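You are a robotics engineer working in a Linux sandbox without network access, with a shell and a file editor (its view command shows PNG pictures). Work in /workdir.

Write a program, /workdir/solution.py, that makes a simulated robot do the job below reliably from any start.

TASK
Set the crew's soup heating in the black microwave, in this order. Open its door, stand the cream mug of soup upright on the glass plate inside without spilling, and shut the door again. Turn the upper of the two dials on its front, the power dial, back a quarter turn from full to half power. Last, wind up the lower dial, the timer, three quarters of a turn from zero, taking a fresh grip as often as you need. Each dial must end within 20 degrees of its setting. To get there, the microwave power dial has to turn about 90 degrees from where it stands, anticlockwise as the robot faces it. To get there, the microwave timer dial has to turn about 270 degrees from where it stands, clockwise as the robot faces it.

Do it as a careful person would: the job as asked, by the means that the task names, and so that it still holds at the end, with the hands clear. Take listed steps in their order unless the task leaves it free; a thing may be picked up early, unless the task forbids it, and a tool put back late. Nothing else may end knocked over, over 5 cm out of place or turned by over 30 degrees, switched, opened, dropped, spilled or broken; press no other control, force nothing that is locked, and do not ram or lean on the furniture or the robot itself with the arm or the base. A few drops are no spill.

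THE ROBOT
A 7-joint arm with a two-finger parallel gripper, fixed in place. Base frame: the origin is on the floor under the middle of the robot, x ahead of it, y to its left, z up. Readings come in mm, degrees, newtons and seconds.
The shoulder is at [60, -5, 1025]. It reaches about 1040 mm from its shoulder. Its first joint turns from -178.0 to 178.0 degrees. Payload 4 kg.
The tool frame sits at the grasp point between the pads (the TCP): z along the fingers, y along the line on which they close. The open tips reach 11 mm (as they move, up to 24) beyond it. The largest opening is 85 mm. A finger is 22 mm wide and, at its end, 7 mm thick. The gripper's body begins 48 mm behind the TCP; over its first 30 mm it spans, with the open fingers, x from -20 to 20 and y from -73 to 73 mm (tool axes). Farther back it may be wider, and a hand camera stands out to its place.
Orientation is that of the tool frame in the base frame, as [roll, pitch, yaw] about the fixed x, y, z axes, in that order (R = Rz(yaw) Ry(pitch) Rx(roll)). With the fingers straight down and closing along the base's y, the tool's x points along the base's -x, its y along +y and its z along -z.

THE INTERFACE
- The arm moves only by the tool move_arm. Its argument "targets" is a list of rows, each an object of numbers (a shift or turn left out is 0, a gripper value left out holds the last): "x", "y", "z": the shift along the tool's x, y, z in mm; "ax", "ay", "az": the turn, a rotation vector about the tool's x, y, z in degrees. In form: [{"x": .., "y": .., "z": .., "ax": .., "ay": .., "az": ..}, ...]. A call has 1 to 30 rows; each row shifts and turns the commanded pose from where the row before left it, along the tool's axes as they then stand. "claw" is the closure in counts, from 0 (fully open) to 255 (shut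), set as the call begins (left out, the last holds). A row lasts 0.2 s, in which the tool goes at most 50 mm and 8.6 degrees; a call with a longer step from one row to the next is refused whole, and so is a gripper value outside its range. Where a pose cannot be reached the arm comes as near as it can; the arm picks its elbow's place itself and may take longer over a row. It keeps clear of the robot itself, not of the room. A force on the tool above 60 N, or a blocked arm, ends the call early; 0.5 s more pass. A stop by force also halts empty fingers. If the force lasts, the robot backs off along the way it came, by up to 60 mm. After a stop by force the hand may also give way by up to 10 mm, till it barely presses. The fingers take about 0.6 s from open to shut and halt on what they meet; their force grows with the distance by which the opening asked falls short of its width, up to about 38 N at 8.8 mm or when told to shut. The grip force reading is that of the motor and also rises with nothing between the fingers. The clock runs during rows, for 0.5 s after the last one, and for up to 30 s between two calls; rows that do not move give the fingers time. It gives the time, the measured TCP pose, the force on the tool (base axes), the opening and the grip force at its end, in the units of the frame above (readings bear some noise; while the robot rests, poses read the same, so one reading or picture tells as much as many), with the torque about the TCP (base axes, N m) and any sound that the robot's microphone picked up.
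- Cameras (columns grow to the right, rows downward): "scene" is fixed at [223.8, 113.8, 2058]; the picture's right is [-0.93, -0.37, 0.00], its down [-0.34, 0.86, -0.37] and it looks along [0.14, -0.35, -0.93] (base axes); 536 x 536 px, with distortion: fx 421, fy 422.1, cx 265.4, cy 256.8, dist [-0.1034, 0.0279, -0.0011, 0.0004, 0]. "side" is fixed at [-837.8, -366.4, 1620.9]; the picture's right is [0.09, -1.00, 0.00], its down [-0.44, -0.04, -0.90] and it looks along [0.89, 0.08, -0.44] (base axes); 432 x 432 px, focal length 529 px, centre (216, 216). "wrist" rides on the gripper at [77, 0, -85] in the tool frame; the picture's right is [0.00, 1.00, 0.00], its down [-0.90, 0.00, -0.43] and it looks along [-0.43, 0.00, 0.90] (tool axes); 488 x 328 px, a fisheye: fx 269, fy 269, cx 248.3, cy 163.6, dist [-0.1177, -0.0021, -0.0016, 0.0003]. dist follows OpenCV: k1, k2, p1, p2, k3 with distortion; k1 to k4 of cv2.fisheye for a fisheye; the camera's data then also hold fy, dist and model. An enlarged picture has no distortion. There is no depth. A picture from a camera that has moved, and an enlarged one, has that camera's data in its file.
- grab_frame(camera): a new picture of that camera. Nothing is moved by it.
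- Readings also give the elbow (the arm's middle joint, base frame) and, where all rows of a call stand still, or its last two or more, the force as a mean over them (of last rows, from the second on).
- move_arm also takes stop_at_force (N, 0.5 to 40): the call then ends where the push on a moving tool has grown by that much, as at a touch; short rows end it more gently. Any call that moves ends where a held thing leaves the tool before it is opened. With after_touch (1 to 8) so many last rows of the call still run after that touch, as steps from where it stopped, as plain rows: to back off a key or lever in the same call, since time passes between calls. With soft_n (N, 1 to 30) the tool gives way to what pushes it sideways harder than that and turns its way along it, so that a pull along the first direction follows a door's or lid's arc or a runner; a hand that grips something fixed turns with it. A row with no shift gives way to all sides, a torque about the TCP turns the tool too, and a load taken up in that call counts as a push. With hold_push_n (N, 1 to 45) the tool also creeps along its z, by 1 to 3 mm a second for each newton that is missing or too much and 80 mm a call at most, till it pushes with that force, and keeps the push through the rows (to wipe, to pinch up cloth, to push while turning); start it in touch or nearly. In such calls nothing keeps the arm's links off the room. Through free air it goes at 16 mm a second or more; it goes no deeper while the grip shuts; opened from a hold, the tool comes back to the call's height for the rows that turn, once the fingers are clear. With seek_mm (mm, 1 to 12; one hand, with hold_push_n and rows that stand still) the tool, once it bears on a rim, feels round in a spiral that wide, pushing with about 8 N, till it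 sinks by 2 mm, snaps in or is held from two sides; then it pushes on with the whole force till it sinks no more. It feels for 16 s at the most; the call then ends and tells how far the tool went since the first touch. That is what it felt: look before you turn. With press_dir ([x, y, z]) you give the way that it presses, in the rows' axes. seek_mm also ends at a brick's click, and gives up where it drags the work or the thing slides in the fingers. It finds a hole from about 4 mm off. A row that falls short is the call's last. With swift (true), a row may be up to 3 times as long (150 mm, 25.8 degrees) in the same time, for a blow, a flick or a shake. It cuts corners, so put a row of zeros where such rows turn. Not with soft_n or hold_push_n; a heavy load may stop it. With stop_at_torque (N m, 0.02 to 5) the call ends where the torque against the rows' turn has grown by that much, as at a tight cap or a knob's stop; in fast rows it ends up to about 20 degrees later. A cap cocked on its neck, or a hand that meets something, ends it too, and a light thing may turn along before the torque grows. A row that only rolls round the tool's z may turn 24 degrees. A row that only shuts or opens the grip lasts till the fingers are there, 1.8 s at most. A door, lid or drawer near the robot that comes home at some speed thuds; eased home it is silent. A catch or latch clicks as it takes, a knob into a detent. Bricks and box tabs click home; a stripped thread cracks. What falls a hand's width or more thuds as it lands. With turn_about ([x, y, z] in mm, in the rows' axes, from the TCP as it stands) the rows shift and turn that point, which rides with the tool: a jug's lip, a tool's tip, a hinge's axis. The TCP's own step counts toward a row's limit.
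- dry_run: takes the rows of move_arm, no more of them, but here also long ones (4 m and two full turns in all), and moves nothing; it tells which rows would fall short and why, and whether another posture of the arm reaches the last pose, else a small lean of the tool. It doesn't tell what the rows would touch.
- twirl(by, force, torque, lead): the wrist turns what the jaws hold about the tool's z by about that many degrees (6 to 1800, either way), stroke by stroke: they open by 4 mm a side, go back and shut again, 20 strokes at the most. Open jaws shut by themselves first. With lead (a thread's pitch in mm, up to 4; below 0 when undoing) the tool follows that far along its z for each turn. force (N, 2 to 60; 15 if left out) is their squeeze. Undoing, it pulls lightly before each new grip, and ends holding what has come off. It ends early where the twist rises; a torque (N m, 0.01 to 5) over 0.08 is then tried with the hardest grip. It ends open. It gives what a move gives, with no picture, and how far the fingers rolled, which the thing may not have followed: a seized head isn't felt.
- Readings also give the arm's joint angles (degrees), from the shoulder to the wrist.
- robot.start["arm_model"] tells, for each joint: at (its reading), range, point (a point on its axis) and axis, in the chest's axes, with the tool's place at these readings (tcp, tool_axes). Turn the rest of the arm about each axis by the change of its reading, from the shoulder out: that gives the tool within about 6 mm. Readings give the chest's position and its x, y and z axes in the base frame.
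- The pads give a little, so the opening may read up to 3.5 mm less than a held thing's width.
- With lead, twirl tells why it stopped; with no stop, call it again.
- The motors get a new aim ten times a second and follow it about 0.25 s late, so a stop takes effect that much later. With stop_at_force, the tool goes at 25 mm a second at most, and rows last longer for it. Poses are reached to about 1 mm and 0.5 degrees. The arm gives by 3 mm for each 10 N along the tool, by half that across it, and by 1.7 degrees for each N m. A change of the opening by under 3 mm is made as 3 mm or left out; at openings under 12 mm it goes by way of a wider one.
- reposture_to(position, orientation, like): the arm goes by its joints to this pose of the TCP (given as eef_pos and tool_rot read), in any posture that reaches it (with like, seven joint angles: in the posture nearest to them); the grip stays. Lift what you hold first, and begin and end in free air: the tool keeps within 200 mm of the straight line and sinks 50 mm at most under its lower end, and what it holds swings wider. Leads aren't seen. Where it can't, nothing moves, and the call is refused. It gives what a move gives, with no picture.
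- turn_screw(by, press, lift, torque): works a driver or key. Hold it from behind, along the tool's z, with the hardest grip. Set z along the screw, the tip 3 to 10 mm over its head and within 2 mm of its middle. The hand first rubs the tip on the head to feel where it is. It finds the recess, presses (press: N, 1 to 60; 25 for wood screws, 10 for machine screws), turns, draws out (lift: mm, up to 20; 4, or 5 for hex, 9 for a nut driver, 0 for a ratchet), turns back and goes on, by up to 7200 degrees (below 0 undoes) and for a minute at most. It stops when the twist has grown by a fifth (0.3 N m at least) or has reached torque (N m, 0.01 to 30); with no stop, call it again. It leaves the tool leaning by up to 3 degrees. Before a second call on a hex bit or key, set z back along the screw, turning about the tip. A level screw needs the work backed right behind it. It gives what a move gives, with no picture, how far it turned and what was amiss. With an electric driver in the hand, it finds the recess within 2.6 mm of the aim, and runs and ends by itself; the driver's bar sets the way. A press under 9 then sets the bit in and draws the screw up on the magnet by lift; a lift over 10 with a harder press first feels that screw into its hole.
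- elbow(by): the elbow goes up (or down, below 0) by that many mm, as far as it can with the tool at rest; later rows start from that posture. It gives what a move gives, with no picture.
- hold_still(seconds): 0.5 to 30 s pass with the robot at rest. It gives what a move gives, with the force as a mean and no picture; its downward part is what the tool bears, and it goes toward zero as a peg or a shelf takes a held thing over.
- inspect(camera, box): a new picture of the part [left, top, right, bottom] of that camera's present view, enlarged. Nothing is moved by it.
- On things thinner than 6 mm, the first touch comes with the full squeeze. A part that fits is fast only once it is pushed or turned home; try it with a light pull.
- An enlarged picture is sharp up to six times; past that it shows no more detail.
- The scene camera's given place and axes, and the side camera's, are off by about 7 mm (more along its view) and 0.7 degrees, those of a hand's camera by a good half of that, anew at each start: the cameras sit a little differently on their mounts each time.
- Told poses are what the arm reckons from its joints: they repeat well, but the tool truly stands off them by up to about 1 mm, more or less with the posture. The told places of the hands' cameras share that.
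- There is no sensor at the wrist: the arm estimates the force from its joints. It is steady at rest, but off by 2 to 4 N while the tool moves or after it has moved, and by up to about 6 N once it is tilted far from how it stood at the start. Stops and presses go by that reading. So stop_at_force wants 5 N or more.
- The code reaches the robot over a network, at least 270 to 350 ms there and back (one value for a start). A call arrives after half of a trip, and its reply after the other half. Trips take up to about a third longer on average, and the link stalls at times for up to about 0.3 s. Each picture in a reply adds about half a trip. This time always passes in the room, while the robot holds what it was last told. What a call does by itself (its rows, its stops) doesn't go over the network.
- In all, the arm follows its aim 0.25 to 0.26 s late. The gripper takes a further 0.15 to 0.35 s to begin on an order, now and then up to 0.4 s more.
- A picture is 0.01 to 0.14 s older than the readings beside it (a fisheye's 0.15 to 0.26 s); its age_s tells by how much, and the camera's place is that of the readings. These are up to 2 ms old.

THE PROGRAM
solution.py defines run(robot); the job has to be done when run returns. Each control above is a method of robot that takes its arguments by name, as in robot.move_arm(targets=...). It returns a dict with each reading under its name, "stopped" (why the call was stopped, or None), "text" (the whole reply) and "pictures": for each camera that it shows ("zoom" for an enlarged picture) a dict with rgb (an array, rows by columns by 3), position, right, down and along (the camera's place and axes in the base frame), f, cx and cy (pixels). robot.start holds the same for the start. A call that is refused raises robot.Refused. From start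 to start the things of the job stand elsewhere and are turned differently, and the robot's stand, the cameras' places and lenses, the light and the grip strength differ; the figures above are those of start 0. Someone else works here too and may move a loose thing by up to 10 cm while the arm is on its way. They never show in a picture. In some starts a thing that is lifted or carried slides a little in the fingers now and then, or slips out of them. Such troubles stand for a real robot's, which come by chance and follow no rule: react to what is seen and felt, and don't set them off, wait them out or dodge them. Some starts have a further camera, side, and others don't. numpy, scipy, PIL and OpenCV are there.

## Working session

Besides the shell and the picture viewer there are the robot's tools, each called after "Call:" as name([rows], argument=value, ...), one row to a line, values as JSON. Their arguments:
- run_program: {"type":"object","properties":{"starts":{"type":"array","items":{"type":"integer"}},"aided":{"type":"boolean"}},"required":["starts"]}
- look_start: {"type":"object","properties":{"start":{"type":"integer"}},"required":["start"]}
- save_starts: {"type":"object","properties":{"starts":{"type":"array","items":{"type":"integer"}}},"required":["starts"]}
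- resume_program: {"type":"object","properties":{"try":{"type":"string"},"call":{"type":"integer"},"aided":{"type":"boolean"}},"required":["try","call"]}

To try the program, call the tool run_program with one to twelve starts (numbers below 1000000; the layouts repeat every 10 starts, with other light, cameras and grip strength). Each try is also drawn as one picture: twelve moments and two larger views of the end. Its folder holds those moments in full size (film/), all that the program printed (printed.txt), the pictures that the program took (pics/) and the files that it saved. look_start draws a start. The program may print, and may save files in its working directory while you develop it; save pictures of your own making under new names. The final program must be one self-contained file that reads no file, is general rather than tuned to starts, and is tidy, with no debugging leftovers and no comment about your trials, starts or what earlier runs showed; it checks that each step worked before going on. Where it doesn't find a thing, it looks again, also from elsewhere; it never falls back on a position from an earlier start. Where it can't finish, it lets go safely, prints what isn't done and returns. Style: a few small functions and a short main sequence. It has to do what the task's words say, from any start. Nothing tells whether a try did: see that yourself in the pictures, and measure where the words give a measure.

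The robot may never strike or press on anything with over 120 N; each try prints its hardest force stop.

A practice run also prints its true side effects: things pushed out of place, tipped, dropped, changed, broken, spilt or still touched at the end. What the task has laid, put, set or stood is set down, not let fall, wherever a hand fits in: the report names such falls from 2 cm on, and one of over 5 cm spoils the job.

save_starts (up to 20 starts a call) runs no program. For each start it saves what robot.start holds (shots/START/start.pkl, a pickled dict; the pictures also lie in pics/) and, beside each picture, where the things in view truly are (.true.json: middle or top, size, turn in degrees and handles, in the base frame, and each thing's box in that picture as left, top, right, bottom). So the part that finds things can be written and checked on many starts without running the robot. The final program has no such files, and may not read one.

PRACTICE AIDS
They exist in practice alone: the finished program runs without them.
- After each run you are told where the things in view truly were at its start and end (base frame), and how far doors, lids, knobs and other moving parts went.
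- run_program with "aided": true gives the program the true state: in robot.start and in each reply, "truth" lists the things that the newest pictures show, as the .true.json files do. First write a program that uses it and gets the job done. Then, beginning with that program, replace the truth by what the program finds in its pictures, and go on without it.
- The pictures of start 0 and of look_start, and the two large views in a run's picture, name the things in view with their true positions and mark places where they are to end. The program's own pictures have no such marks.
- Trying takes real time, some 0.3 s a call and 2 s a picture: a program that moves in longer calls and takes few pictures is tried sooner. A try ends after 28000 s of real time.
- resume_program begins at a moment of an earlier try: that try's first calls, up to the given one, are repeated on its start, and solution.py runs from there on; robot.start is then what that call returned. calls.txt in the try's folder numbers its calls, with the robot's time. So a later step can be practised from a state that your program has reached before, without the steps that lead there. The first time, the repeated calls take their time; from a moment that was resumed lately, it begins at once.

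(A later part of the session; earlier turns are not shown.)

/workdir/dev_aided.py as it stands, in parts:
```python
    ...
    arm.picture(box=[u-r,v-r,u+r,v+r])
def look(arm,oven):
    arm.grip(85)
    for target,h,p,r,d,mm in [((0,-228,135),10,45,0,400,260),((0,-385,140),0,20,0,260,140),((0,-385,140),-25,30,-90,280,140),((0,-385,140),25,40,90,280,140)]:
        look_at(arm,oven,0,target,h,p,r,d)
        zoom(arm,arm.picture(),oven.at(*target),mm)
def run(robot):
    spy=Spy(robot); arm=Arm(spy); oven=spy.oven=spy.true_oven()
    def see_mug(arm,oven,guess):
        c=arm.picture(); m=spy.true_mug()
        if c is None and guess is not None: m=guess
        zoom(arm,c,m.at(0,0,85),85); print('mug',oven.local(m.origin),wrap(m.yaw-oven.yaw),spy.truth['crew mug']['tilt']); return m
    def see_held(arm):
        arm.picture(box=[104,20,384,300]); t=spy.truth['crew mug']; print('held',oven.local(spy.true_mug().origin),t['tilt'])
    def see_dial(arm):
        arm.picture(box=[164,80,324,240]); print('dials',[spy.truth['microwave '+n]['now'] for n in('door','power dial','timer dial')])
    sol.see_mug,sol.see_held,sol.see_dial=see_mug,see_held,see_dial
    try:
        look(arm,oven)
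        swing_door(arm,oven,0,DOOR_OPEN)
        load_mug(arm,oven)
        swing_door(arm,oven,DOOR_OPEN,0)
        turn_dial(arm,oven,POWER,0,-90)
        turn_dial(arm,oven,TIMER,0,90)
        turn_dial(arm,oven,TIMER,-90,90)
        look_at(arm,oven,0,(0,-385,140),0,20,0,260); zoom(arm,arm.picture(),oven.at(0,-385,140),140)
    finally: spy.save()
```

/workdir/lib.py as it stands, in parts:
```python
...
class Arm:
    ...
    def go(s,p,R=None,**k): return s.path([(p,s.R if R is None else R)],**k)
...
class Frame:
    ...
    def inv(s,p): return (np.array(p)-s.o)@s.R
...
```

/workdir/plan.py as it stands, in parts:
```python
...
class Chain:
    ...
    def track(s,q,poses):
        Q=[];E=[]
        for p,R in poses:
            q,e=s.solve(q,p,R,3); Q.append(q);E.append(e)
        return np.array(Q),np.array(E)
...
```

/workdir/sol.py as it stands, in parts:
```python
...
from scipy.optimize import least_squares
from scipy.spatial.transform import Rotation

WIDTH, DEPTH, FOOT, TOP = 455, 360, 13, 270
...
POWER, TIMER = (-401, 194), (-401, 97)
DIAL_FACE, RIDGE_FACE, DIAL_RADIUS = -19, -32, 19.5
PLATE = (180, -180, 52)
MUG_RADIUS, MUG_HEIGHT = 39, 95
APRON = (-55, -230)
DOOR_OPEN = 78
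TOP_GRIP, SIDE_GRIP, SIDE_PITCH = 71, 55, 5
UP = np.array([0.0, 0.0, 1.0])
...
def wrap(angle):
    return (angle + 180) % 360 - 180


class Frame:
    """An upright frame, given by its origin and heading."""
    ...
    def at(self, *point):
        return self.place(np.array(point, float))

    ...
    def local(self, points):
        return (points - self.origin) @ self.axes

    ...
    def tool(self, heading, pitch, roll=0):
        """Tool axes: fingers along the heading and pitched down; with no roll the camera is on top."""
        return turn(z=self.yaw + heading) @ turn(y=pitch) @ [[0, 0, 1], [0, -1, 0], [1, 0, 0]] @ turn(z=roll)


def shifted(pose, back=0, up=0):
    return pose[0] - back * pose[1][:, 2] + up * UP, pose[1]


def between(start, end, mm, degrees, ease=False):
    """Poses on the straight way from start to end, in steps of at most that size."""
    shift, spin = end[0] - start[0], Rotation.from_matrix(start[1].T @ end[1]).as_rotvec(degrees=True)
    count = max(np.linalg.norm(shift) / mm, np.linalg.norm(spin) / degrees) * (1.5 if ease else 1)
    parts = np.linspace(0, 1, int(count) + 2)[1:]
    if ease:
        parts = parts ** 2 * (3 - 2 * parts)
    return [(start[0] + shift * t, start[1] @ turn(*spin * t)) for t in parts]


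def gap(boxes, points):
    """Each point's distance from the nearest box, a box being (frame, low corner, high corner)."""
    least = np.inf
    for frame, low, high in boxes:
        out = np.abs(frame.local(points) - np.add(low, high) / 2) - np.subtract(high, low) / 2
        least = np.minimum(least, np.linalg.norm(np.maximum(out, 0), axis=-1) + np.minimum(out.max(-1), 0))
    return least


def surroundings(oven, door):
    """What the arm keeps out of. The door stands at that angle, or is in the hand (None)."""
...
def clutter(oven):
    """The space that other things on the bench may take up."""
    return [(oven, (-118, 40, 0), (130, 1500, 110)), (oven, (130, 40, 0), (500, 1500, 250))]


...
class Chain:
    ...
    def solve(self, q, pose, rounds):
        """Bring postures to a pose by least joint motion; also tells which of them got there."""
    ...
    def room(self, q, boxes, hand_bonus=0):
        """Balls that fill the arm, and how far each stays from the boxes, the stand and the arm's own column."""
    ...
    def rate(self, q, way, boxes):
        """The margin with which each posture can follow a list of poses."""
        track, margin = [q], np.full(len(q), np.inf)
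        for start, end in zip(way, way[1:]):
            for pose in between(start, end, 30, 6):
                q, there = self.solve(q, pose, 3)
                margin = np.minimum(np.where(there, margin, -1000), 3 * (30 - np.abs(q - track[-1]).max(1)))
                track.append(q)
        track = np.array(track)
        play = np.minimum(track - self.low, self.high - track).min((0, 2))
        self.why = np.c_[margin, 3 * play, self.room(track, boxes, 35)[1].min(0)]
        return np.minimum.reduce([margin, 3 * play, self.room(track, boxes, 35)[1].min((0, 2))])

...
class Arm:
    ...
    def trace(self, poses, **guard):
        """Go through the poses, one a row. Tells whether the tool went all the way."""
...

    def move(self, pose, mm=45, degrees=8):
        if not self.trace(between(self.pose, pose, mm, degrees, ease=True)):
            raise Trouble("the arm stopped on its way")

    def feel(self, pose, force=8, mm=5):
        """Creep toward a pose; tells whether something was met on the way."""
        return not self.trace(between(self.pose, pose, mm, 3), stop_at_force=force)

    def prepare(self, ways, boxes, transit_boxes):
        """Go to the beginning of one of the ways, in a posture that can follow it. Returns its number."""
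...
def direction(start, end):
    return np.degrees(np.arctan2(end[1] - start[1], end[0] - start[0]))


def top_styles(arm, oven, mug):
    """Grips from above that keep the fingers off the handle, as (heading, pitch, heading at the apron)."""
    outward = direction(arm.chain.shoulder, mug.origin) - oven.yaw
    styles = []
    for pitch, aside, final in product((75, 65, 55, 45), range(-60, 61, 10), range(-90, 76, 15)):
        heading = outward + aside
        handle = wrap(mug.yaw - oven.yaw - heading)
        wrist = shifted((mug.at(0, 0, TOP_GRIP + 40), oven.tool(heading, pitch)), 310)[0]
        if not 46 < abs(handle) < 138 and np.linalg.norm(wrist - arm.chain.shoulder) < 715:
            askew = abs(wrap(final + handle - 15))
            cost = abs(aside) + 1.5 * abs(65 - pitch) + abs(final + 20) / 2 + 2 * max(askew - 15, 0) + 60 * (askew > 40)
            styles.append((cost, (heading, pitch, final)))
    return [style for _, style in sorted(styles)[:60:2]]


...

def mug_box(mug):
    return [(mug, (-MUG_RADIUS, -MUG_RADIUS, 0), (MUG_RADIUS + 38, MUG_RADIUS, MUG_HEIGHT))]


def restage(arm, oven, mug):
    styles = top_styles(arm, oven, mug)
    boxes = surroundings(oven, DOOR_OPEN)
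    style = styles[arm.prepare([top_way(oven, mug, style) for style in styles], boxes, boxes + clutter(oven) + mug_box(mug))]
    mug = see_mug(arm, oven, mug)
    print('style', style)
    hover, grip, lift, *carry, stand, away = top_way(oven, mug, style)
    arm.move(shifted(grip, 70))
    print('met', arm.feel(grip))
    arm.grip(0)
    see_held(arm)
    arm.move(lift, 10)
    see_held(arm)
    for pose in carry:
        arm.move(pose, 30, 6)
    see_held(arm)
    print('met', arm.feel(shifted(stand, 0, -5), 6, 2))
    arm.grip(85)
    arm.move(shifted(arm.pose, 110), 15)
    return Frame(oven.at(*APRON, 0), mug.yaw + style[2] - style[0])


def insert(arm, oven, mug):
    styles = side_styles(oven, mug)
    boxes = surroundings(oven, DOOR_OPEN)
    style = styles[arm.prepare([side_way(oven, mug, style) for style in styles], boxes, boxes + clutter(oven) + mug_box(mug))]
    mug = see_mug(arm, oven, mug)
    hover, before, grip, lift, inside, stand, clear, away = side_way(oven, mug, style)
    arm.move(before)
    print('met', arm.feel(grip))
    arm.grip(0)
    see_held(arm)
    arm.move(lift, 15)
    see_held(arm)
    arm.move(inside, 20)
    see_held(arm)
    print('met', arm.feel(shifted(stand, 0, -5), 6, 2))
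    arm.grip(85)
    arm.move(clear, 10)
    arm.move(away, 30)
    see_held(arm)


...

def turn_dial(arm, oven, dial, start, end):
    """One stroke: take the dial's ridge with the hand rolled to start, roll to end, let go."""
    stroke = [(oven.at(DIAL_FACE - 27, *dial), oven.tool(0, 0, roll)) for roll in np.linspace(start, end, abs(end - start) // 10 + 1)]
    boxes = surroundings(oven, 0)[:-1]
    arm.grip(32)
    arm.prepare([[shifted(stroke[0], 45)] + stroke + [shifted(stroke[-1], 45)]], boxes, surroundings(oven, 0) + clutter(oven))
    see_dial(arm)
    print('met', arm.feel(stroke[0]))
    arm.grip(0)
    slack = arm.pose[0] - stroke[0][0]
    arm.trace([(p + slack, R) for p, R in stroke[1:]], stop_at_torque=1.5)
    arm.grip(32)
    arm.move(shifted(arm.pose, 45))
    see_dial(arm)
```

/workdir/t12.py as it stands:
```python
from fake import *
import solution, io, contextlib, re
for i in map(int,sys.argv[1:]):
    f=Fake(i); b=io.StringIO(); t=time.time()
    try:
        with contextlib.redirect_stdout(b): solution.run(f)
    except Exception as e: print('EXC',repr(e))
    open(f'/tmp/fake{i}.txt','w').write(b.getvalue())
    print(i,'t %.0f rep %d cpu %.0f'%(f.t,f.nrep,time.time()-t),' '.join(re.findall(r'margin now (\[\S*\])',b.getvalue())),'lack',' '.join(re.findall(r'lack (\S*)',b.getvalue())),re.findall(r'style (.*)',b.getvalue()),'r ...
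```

View /workdir/v/a.png

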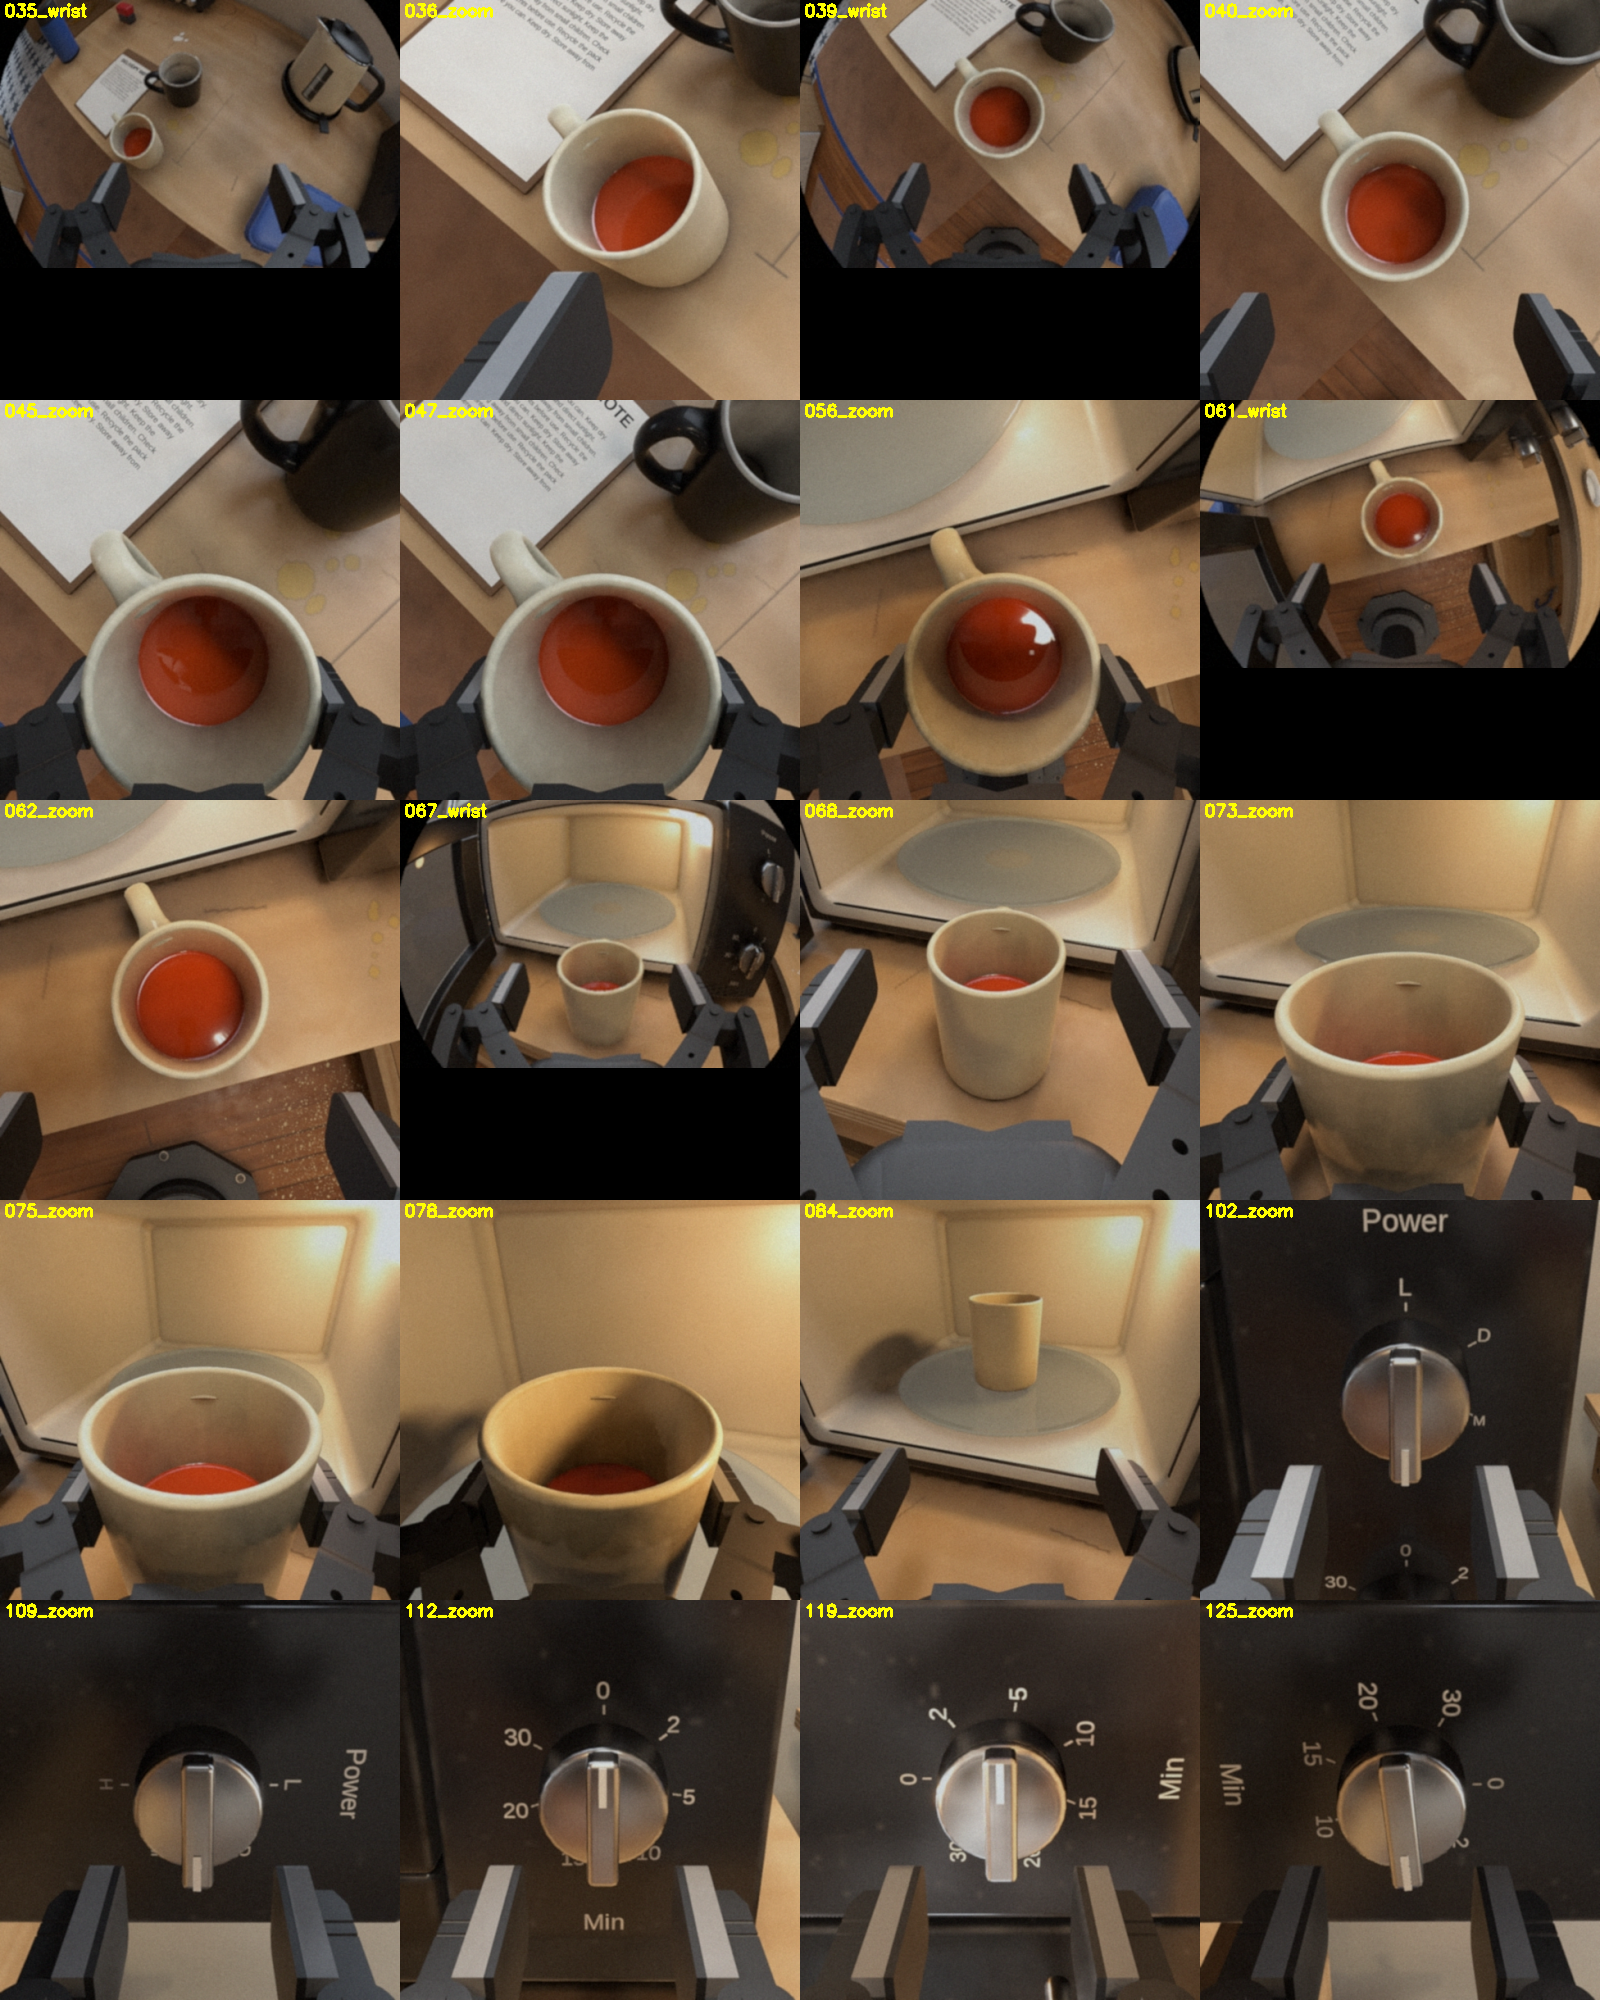

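```bash
cd /workdir && python3 - <<'E'
s=open('sol.py').read()
s=s.replace("TOP_GRIP, SIDE_GRIP, SIDE_PITCH = 71, 55, 5","SIDE_GRIP, SIDE_PITCH = 46, 5")
a=s.index('def between('); b=s.index('def gap(')
s=s[:a]+'''def between(poses, mm, degrees, ease=False):
    """Poses along straight lines through the given ones, in steps of at most that size."""
    places, spins = np.array([p for p, _ in poses]), Rotation.from_matrix([R for _, R in poses])
    steps = np.maximum(np.linalg.norm(np.diff(places, axis=0), axis=1) / mm,
                       np.degrees((spins[:-1].inv() * spins[1:]).magnitude()) / degrees)
    marks = np.r_[0, np.cumsum(steps + 1e-6)]
    pace = np.r_[0.3, 0.7, np.ones(max(int(marks[-1]) - 1, 0)), 0.7, 0.3] if ease else np.ones(int(marks[-1]) + 1)
    times = np.minimum(np.cumsum(pace) / pace.sum(), 1) * marks[-1]
    return list(zip(np.transpose([np.interp(times, marks, column) for column in places.T]),
                    Slerp(marks, spins)(times).as_matrix()))


'''+s[b:]
s=s.replace("import Rotation","import Rotation, Slerp")
s=s.replace('''        for start, end in zip(way, way[1:]):
            for pose in between(start, end, 30, 6):
                q, there = self.solve(q, pose, 3)
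                margin = np.minimum(np.where(there, margin, -1000), 3 * (30 - np.abs(q - track[-1]).max(1)))
                track.append(q)
''','''        for pose in between(way + way[-1:], 25, 6):
            q, there = self.solve(q, pose, 3)
            margin = np.minimum(np.where(there, margin, -1000), 3 * (30 - np.abs(q - track[-1]).max(1)))
            track.append(q)
''')
s=s.replace("        self.why = np.c_[margin, 3 * play, self.room(track, boxes, 35)[1].min(0)]\n","")
s=s.replace('''    def move(self, pose, mm=45, degrees=8):
        if not self.trace(between(self.pose, pose, mm, degrees, ease=True)):''','''    def move(self, *poses, mm=45):
        if not self.trace(between([self.pose, *poses], mm, 8, ease=True)):''')
s=s.replace("between(self.pose, pose, mm, 3)","between([self.pose, pose], mm, 3)")
a=s.index('def top_styles('); b=s.index('def mug_box')
s=s[:a]+'''def top_grip(mug, axes):
    """A grip from above, as deep as the palm allows."""
    down, level = -axes[2, 2], axes[2, 0]
    return mug.at(0, 0, MUG_HEIGHT - max(44 * down - 20 * level, 23)), axes


def top_styles(arm, oven, mug):
    """Grips from above that keep the fingers off the handle, as (heading, pitch, heading at the apron)."""
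    outward = direction(arm.chain.shoulder, mug.origin) - oven.yaw
    styles = []
    for pitch, aside, final in product((78, 70, 62, 54, 45), range(-60, 61, 10), range(-90, 76, 15)):
        heading = outward + aside
        handle = wrap(mug.yaw - oven.yaw - heading)
        wrist = shifted(top_grip(mug, oven.tool(heading, pitch)), 350)[0]
        if not 46 < abs(handle) < 138 and np.linalg.norm(wrist - arm.chain.shoulder) < 715:
            askew = abs(wrap(final + handle - 15))
            cost = abs(aside) - 2 * pitch + abs(final + 20) / 2 + 2 * max(askew - 15, 0) + 80 * (askew > 40)
            styles.append((cost, (heading, pitch, final)))
    return [style for _, style in sorted(styles)[:80:2]]


def top_way(oven, mug, style):
    """Hover, grip, lift, over the door if it is in between, above the apron, stand, hover."""
    heading, pitch, final = style
    grip = top_grip(mug, oven.tool(heading, pitch))
    stand = top_grip(Frame(oven.at(*APRON, 0)), oven.tool(final, pitch))
    over = [shifted(grip, 110, 60), shifted(stand, 0, TOP - 20)]
    over[1:1] = [top_grip(Frame(oven.at(-80, y, TOP + 45)), oven.tool(heading + part * (final - heading), pitch))
                 for y, part in ((130, 0.35), (-160, 0.75))]
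    return ([shifted(grip, 115), grip, shifted(grip, 0, 40)] + (over if oven.local(mug.origin)[1] > 0 else [])
            + [shifted(stand, 0, 40), stand, shifted(stand, 115)])


def side_styles(oven, mug):
    return [heading for heading in (15, 10, 20, 5, 25, 0, 30) if abs(wrap(mug.yaw - oven.yaw - heading)) < 46]


def side_way(oven, mug, heading):
    """Hover, before the mug, grip, lift, above the plate, stand, clear of the mug, out of the oven."""
    axes = oven.tool(heading, SIDE_PITCH)
    grip = mug.at(0, 0, SIDE_GRIP), axes
    stand = oven.at(PLATE[0] - 15, PLATE[1], PLATE[2] + SIDE_GRIP), axes
    return [shifted(grip, 65, 110), shifted(grip, 70), grip, shifted(grip, 0, PLATE[2] + 26), shifted(stand, 0, 26),
            stand, shifted(stand, 65), shifted(stand, 230)]


'''+s[b:]
s=s.replace('''    arm.move(lift, 10)
    see_held(arm)
    for pose in carry:
        arm.move(pose, 30, 6)
''','''    arm.move(lift, mm=15)
    see_held(arm)
    arm.move(*carry)
''')
s=s.replace("arm.move(shifted(arm.pose, 110), 15)","arm.move(shifted(arm.pose, 115), mm=20)")
s=s.replace("arm.move(lift, 15)","arm.move(lift, mm=25)").replace("arm.move(inside, 20)","arm.move(inside, mm=30)")
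s=s.replace('''    arm.move(clear, 10)
    arm.move(away, 30)''','''    arm.move(clear, mm=15)
    arm.move(away)''')
s=s.replace("arm.move(shifted(grip, 70))","arm.move(shifted(grip, 75))")
a=s.index('def turn_dial(')
s=s[:a]+'''def turn_dial(arm, oven, dial, strokes):
    """Strokes as (start, end): take the dial's ridge with the hand rolled to start, roll to end, let go."""
    def rolling(start, end, back=0):
        return [(oven.at(DIAL_FACE - 27 - back, *dial), oven.tool(0, 0, roll)) for roll in np.linspace(start, end, 4)]

    way, roll = [], strokes[0][0]
    for start, end in strokes:
        way += rolling(roll, start, 45) + rolling(start, end)
        roll = end
    arm.grip(32)
    arm.prepare([way + rolling(roll, 0, 45)], surroundings(oven, 0)[:-1], surroundings(oven, 0) + clutter(oven))
    roll = strokes[0][0]
    for start, end in strokes:
        arm.move(*rolling(roll, start, 45))
        see_dial(arm)
        print('met', arm.feel(rolling(start, end)[0]))
        arm.grip(0)
        arm.trace(between([arm.pose] + rolling(start, end)[1:], 5, 8), stop_at_torque=1.5)
        arm.grip(32)
        arm.move(shifted(arm.pose, 45))
        see_dial(arm)
        roll = end
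'''
open('sol.py','w').write(s)
s=open('solution.py').read()
s=s.replace('''        turn_dial(arm,oven,POWER,0,-90)
        turn_dial(arm,oven,TIMER,0,90)
        turn_dial(arm,oven,TIMER,-90,90)
''','''        turn_dial(arm,oven,POWER,[(0,-90)])
        turn_dial(arm,oven,TIMER,[(0,90),(-90,90)])
''')
s=s.replace("def run(robot):\n","def run(robot):\n    if not hasattr(robot,'K'): sys.stdout=open('out.txt','w',buffering=1)\n")
s=s.replace("        look(arm,oven)\n","        look(arm,Frame(oven.origin+np.r_[np.random.uniform(-12,12,2),0],oven.yaw+np.random.uniform(-1.5,1.5)))\n")
open('solution.py','w').write(s)
E
cp solution.py dev_aided.py; (python3 t12.py 0 1 2 3 4 > /tmp/a & python3 t12.py 5 6 7 8 9 > /tmp/b; wait; cat /tmp/a /tmp/b)
```

```text
0 t 206 rep 23 cpu 14 [89.] [54.] [88.] [90.] [52.] [90.] [43.] [45.] [52.] [67.] [58.] [66.] lack -15 -50 -29 -13 3 0 0 8 8 2 0 0 ['(np.float64(46.10584362166887), 78, -15)'] False maxz 1383
1 t 219 rep 23 cpu 10 [70.] [66.] [87.] [90.] [52.] [90.] [47.] [45.] [52.] [67.] [58.] [66.] lack -20 -14 -29 -17 2 0 3 -7 5 6 0 0 ['(np.float64(48.87047343219366), 70, -15)'] False maxz 1406
2 t 233 rep 31 cpu 17 [65.] [90.] [79.] [90.] [46.] [51.] [40.] [41.] [43.] [67.] [58.] [90.] lack -30 -50 -12 -17 0 5 1 3 2 6 1 0 ['(np.float64(-4.700308983419919), 70, 0)'] False maxz 1334
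3 t 210 rep 22 cpu 12 [64.] [76.] [90.] [90.] [52.] [90.] [35.] [45.] [52.] [67.] [58.] [66.] lack 1 -14 -29 -16 1 4 0 0 6 8 0 0 ['(np.float64(36.47782667412631), 78, -15)'] False maxz 1344
4 t 246 rep 28 cpu 19 [75.] [78.] [90.] [75.] [52.] [90.] [45.] [39.] [45.] [52.] [67.] [58.] [66.] lack -25 -25 -27 -19 6 0 0 0 0 0 4 0 0 ['(np.float64(52.97001971674858), 62, -30)', '(np.float64(-31.41348303487713), 78, -90)'] False maxz 1493
5 t 227 rep 26 cpu 14 [80.] [90.] [77.] [90.] [52.] [52.] [39.] [46.] [46.] [67.] [58.] [90.] lack -20 -50 -16 -16 0 0 0 0 7 7 1 0 ['(np.float64(47.34685429282419), 78, -45)'] False maxz 1231
6 t 232 rep 28 cpu 16 [81.] [90.] [77.] [90.] [47.] [51.] [39.] [40.] [52.] [67.] [58.] [90.] lack -22 -50 -18 -17 1 5 4 2 5 3 1 0 ['(np.float64(29.584355026490417), 70, -90)'] False maxz 1285
7 t 208 rep 24 cpu 10 [60.] [54.] [84.] [90.] [52.] [90.] [34.] [46.] [52.] [67.] [58.] [66.] lack 7 -22 -29 -13 3 0 0 1 2 0 1 0 ['(np.float64(35.21195504338078), 78, 30)'] False maxz 1292
8 t 214 rep 21 cpu 13 [90.] [90.] [78.] [90.] [49.] [63.] [62.] [46.] [52.] [67.] [58.] [90.] lack -27 -50 -20 -17 1 6 0 -1 5 7 2 0 ['(np.float64(45.49348602462409), 70, -30)'] False maxz 1385
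9 t 249 rep 28 cpu 18 [56.] [68.] [89.] [90.] [52.] [90.] [30.] [32.] [45.] [52.] [67.] [58.] [72.] lack -6 4 -29 -16 1 4 0 7 8 0 4 0 0 ['(np.float64(79.25707620216394), 70, -90)', '(np.float64(-51.426077348589175), 78, -90)'] False maxz 1273
```

```bash
cd /workdir && sed -i 's/self.room(track, boxes, 35)/self.room(track, boxes, 27)/' sol.py && (python3 t12.py 0 3 4 > /tmp/a & python3 t12.py 7 9 > /tmp/b; wait; cat /tmp/a /tmp/b)
```

```text
0 t 210 rep 24 cpu 9 [90.] [52.] [90.] [90.] [44.] [90.] [35.] [38.] [44.] [59.] [50.] [66.] lack -16 -50 -29 -13 5 0 0 8 5 5 0 0 ['(np.float64(46.10584362166887), 78, -15)'] False maxz 1298
3 t 208 rep 20 cpu 7 [51.] [69.] [90.] [90.] [44.] [90.] [31.] [38.] [44.] [59.] [50.] [66.] lack 6 0 -29 -17 1 4 0 0 0 3 0 0 ['(np.float64(36.47782667412631), 78, -15)'] False maxz 1345
4 t 245 rep 27 cpu 16 [65.] [63.] [87.] [75.] [44.] [90.] [45.] [39.] [38.] [44.] [59.] [50.] [66.] lack -15 -15 -24 -18 7 0 0 0 0 0 4 0 0 ['(np.float64(52.97001971674858), 62, -30)', '(np.float64(-31.41348303487713), 78, -90)'] False maxz 1475
7 t 217 rep 24 cpu 7 [50.] [71.] [90.] [90.] [44.] [90.] [36.] [38.] [44.] [59.] [50.] [66.] lack 2 -0 -29 -17 2 1 0 3 6 0 0 0 ['(np.float64(35.21195504338078), 78, 30)'] False maxz 1351
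9 t 248 rep 28 cpu 12 [63.] [75.] [90.] [90.] [44.] [90.] [30.] [32.] [38.] [44.] [59.] [50.] [72.] lack -6 -13 -29 -16 1 4 0 7 8 0 4 0 0 ['(np.float64(79.25707620216394), 70, -90)', '(np.float64(-51.426077348589175), 78, -90)'] False maxz 1273
```

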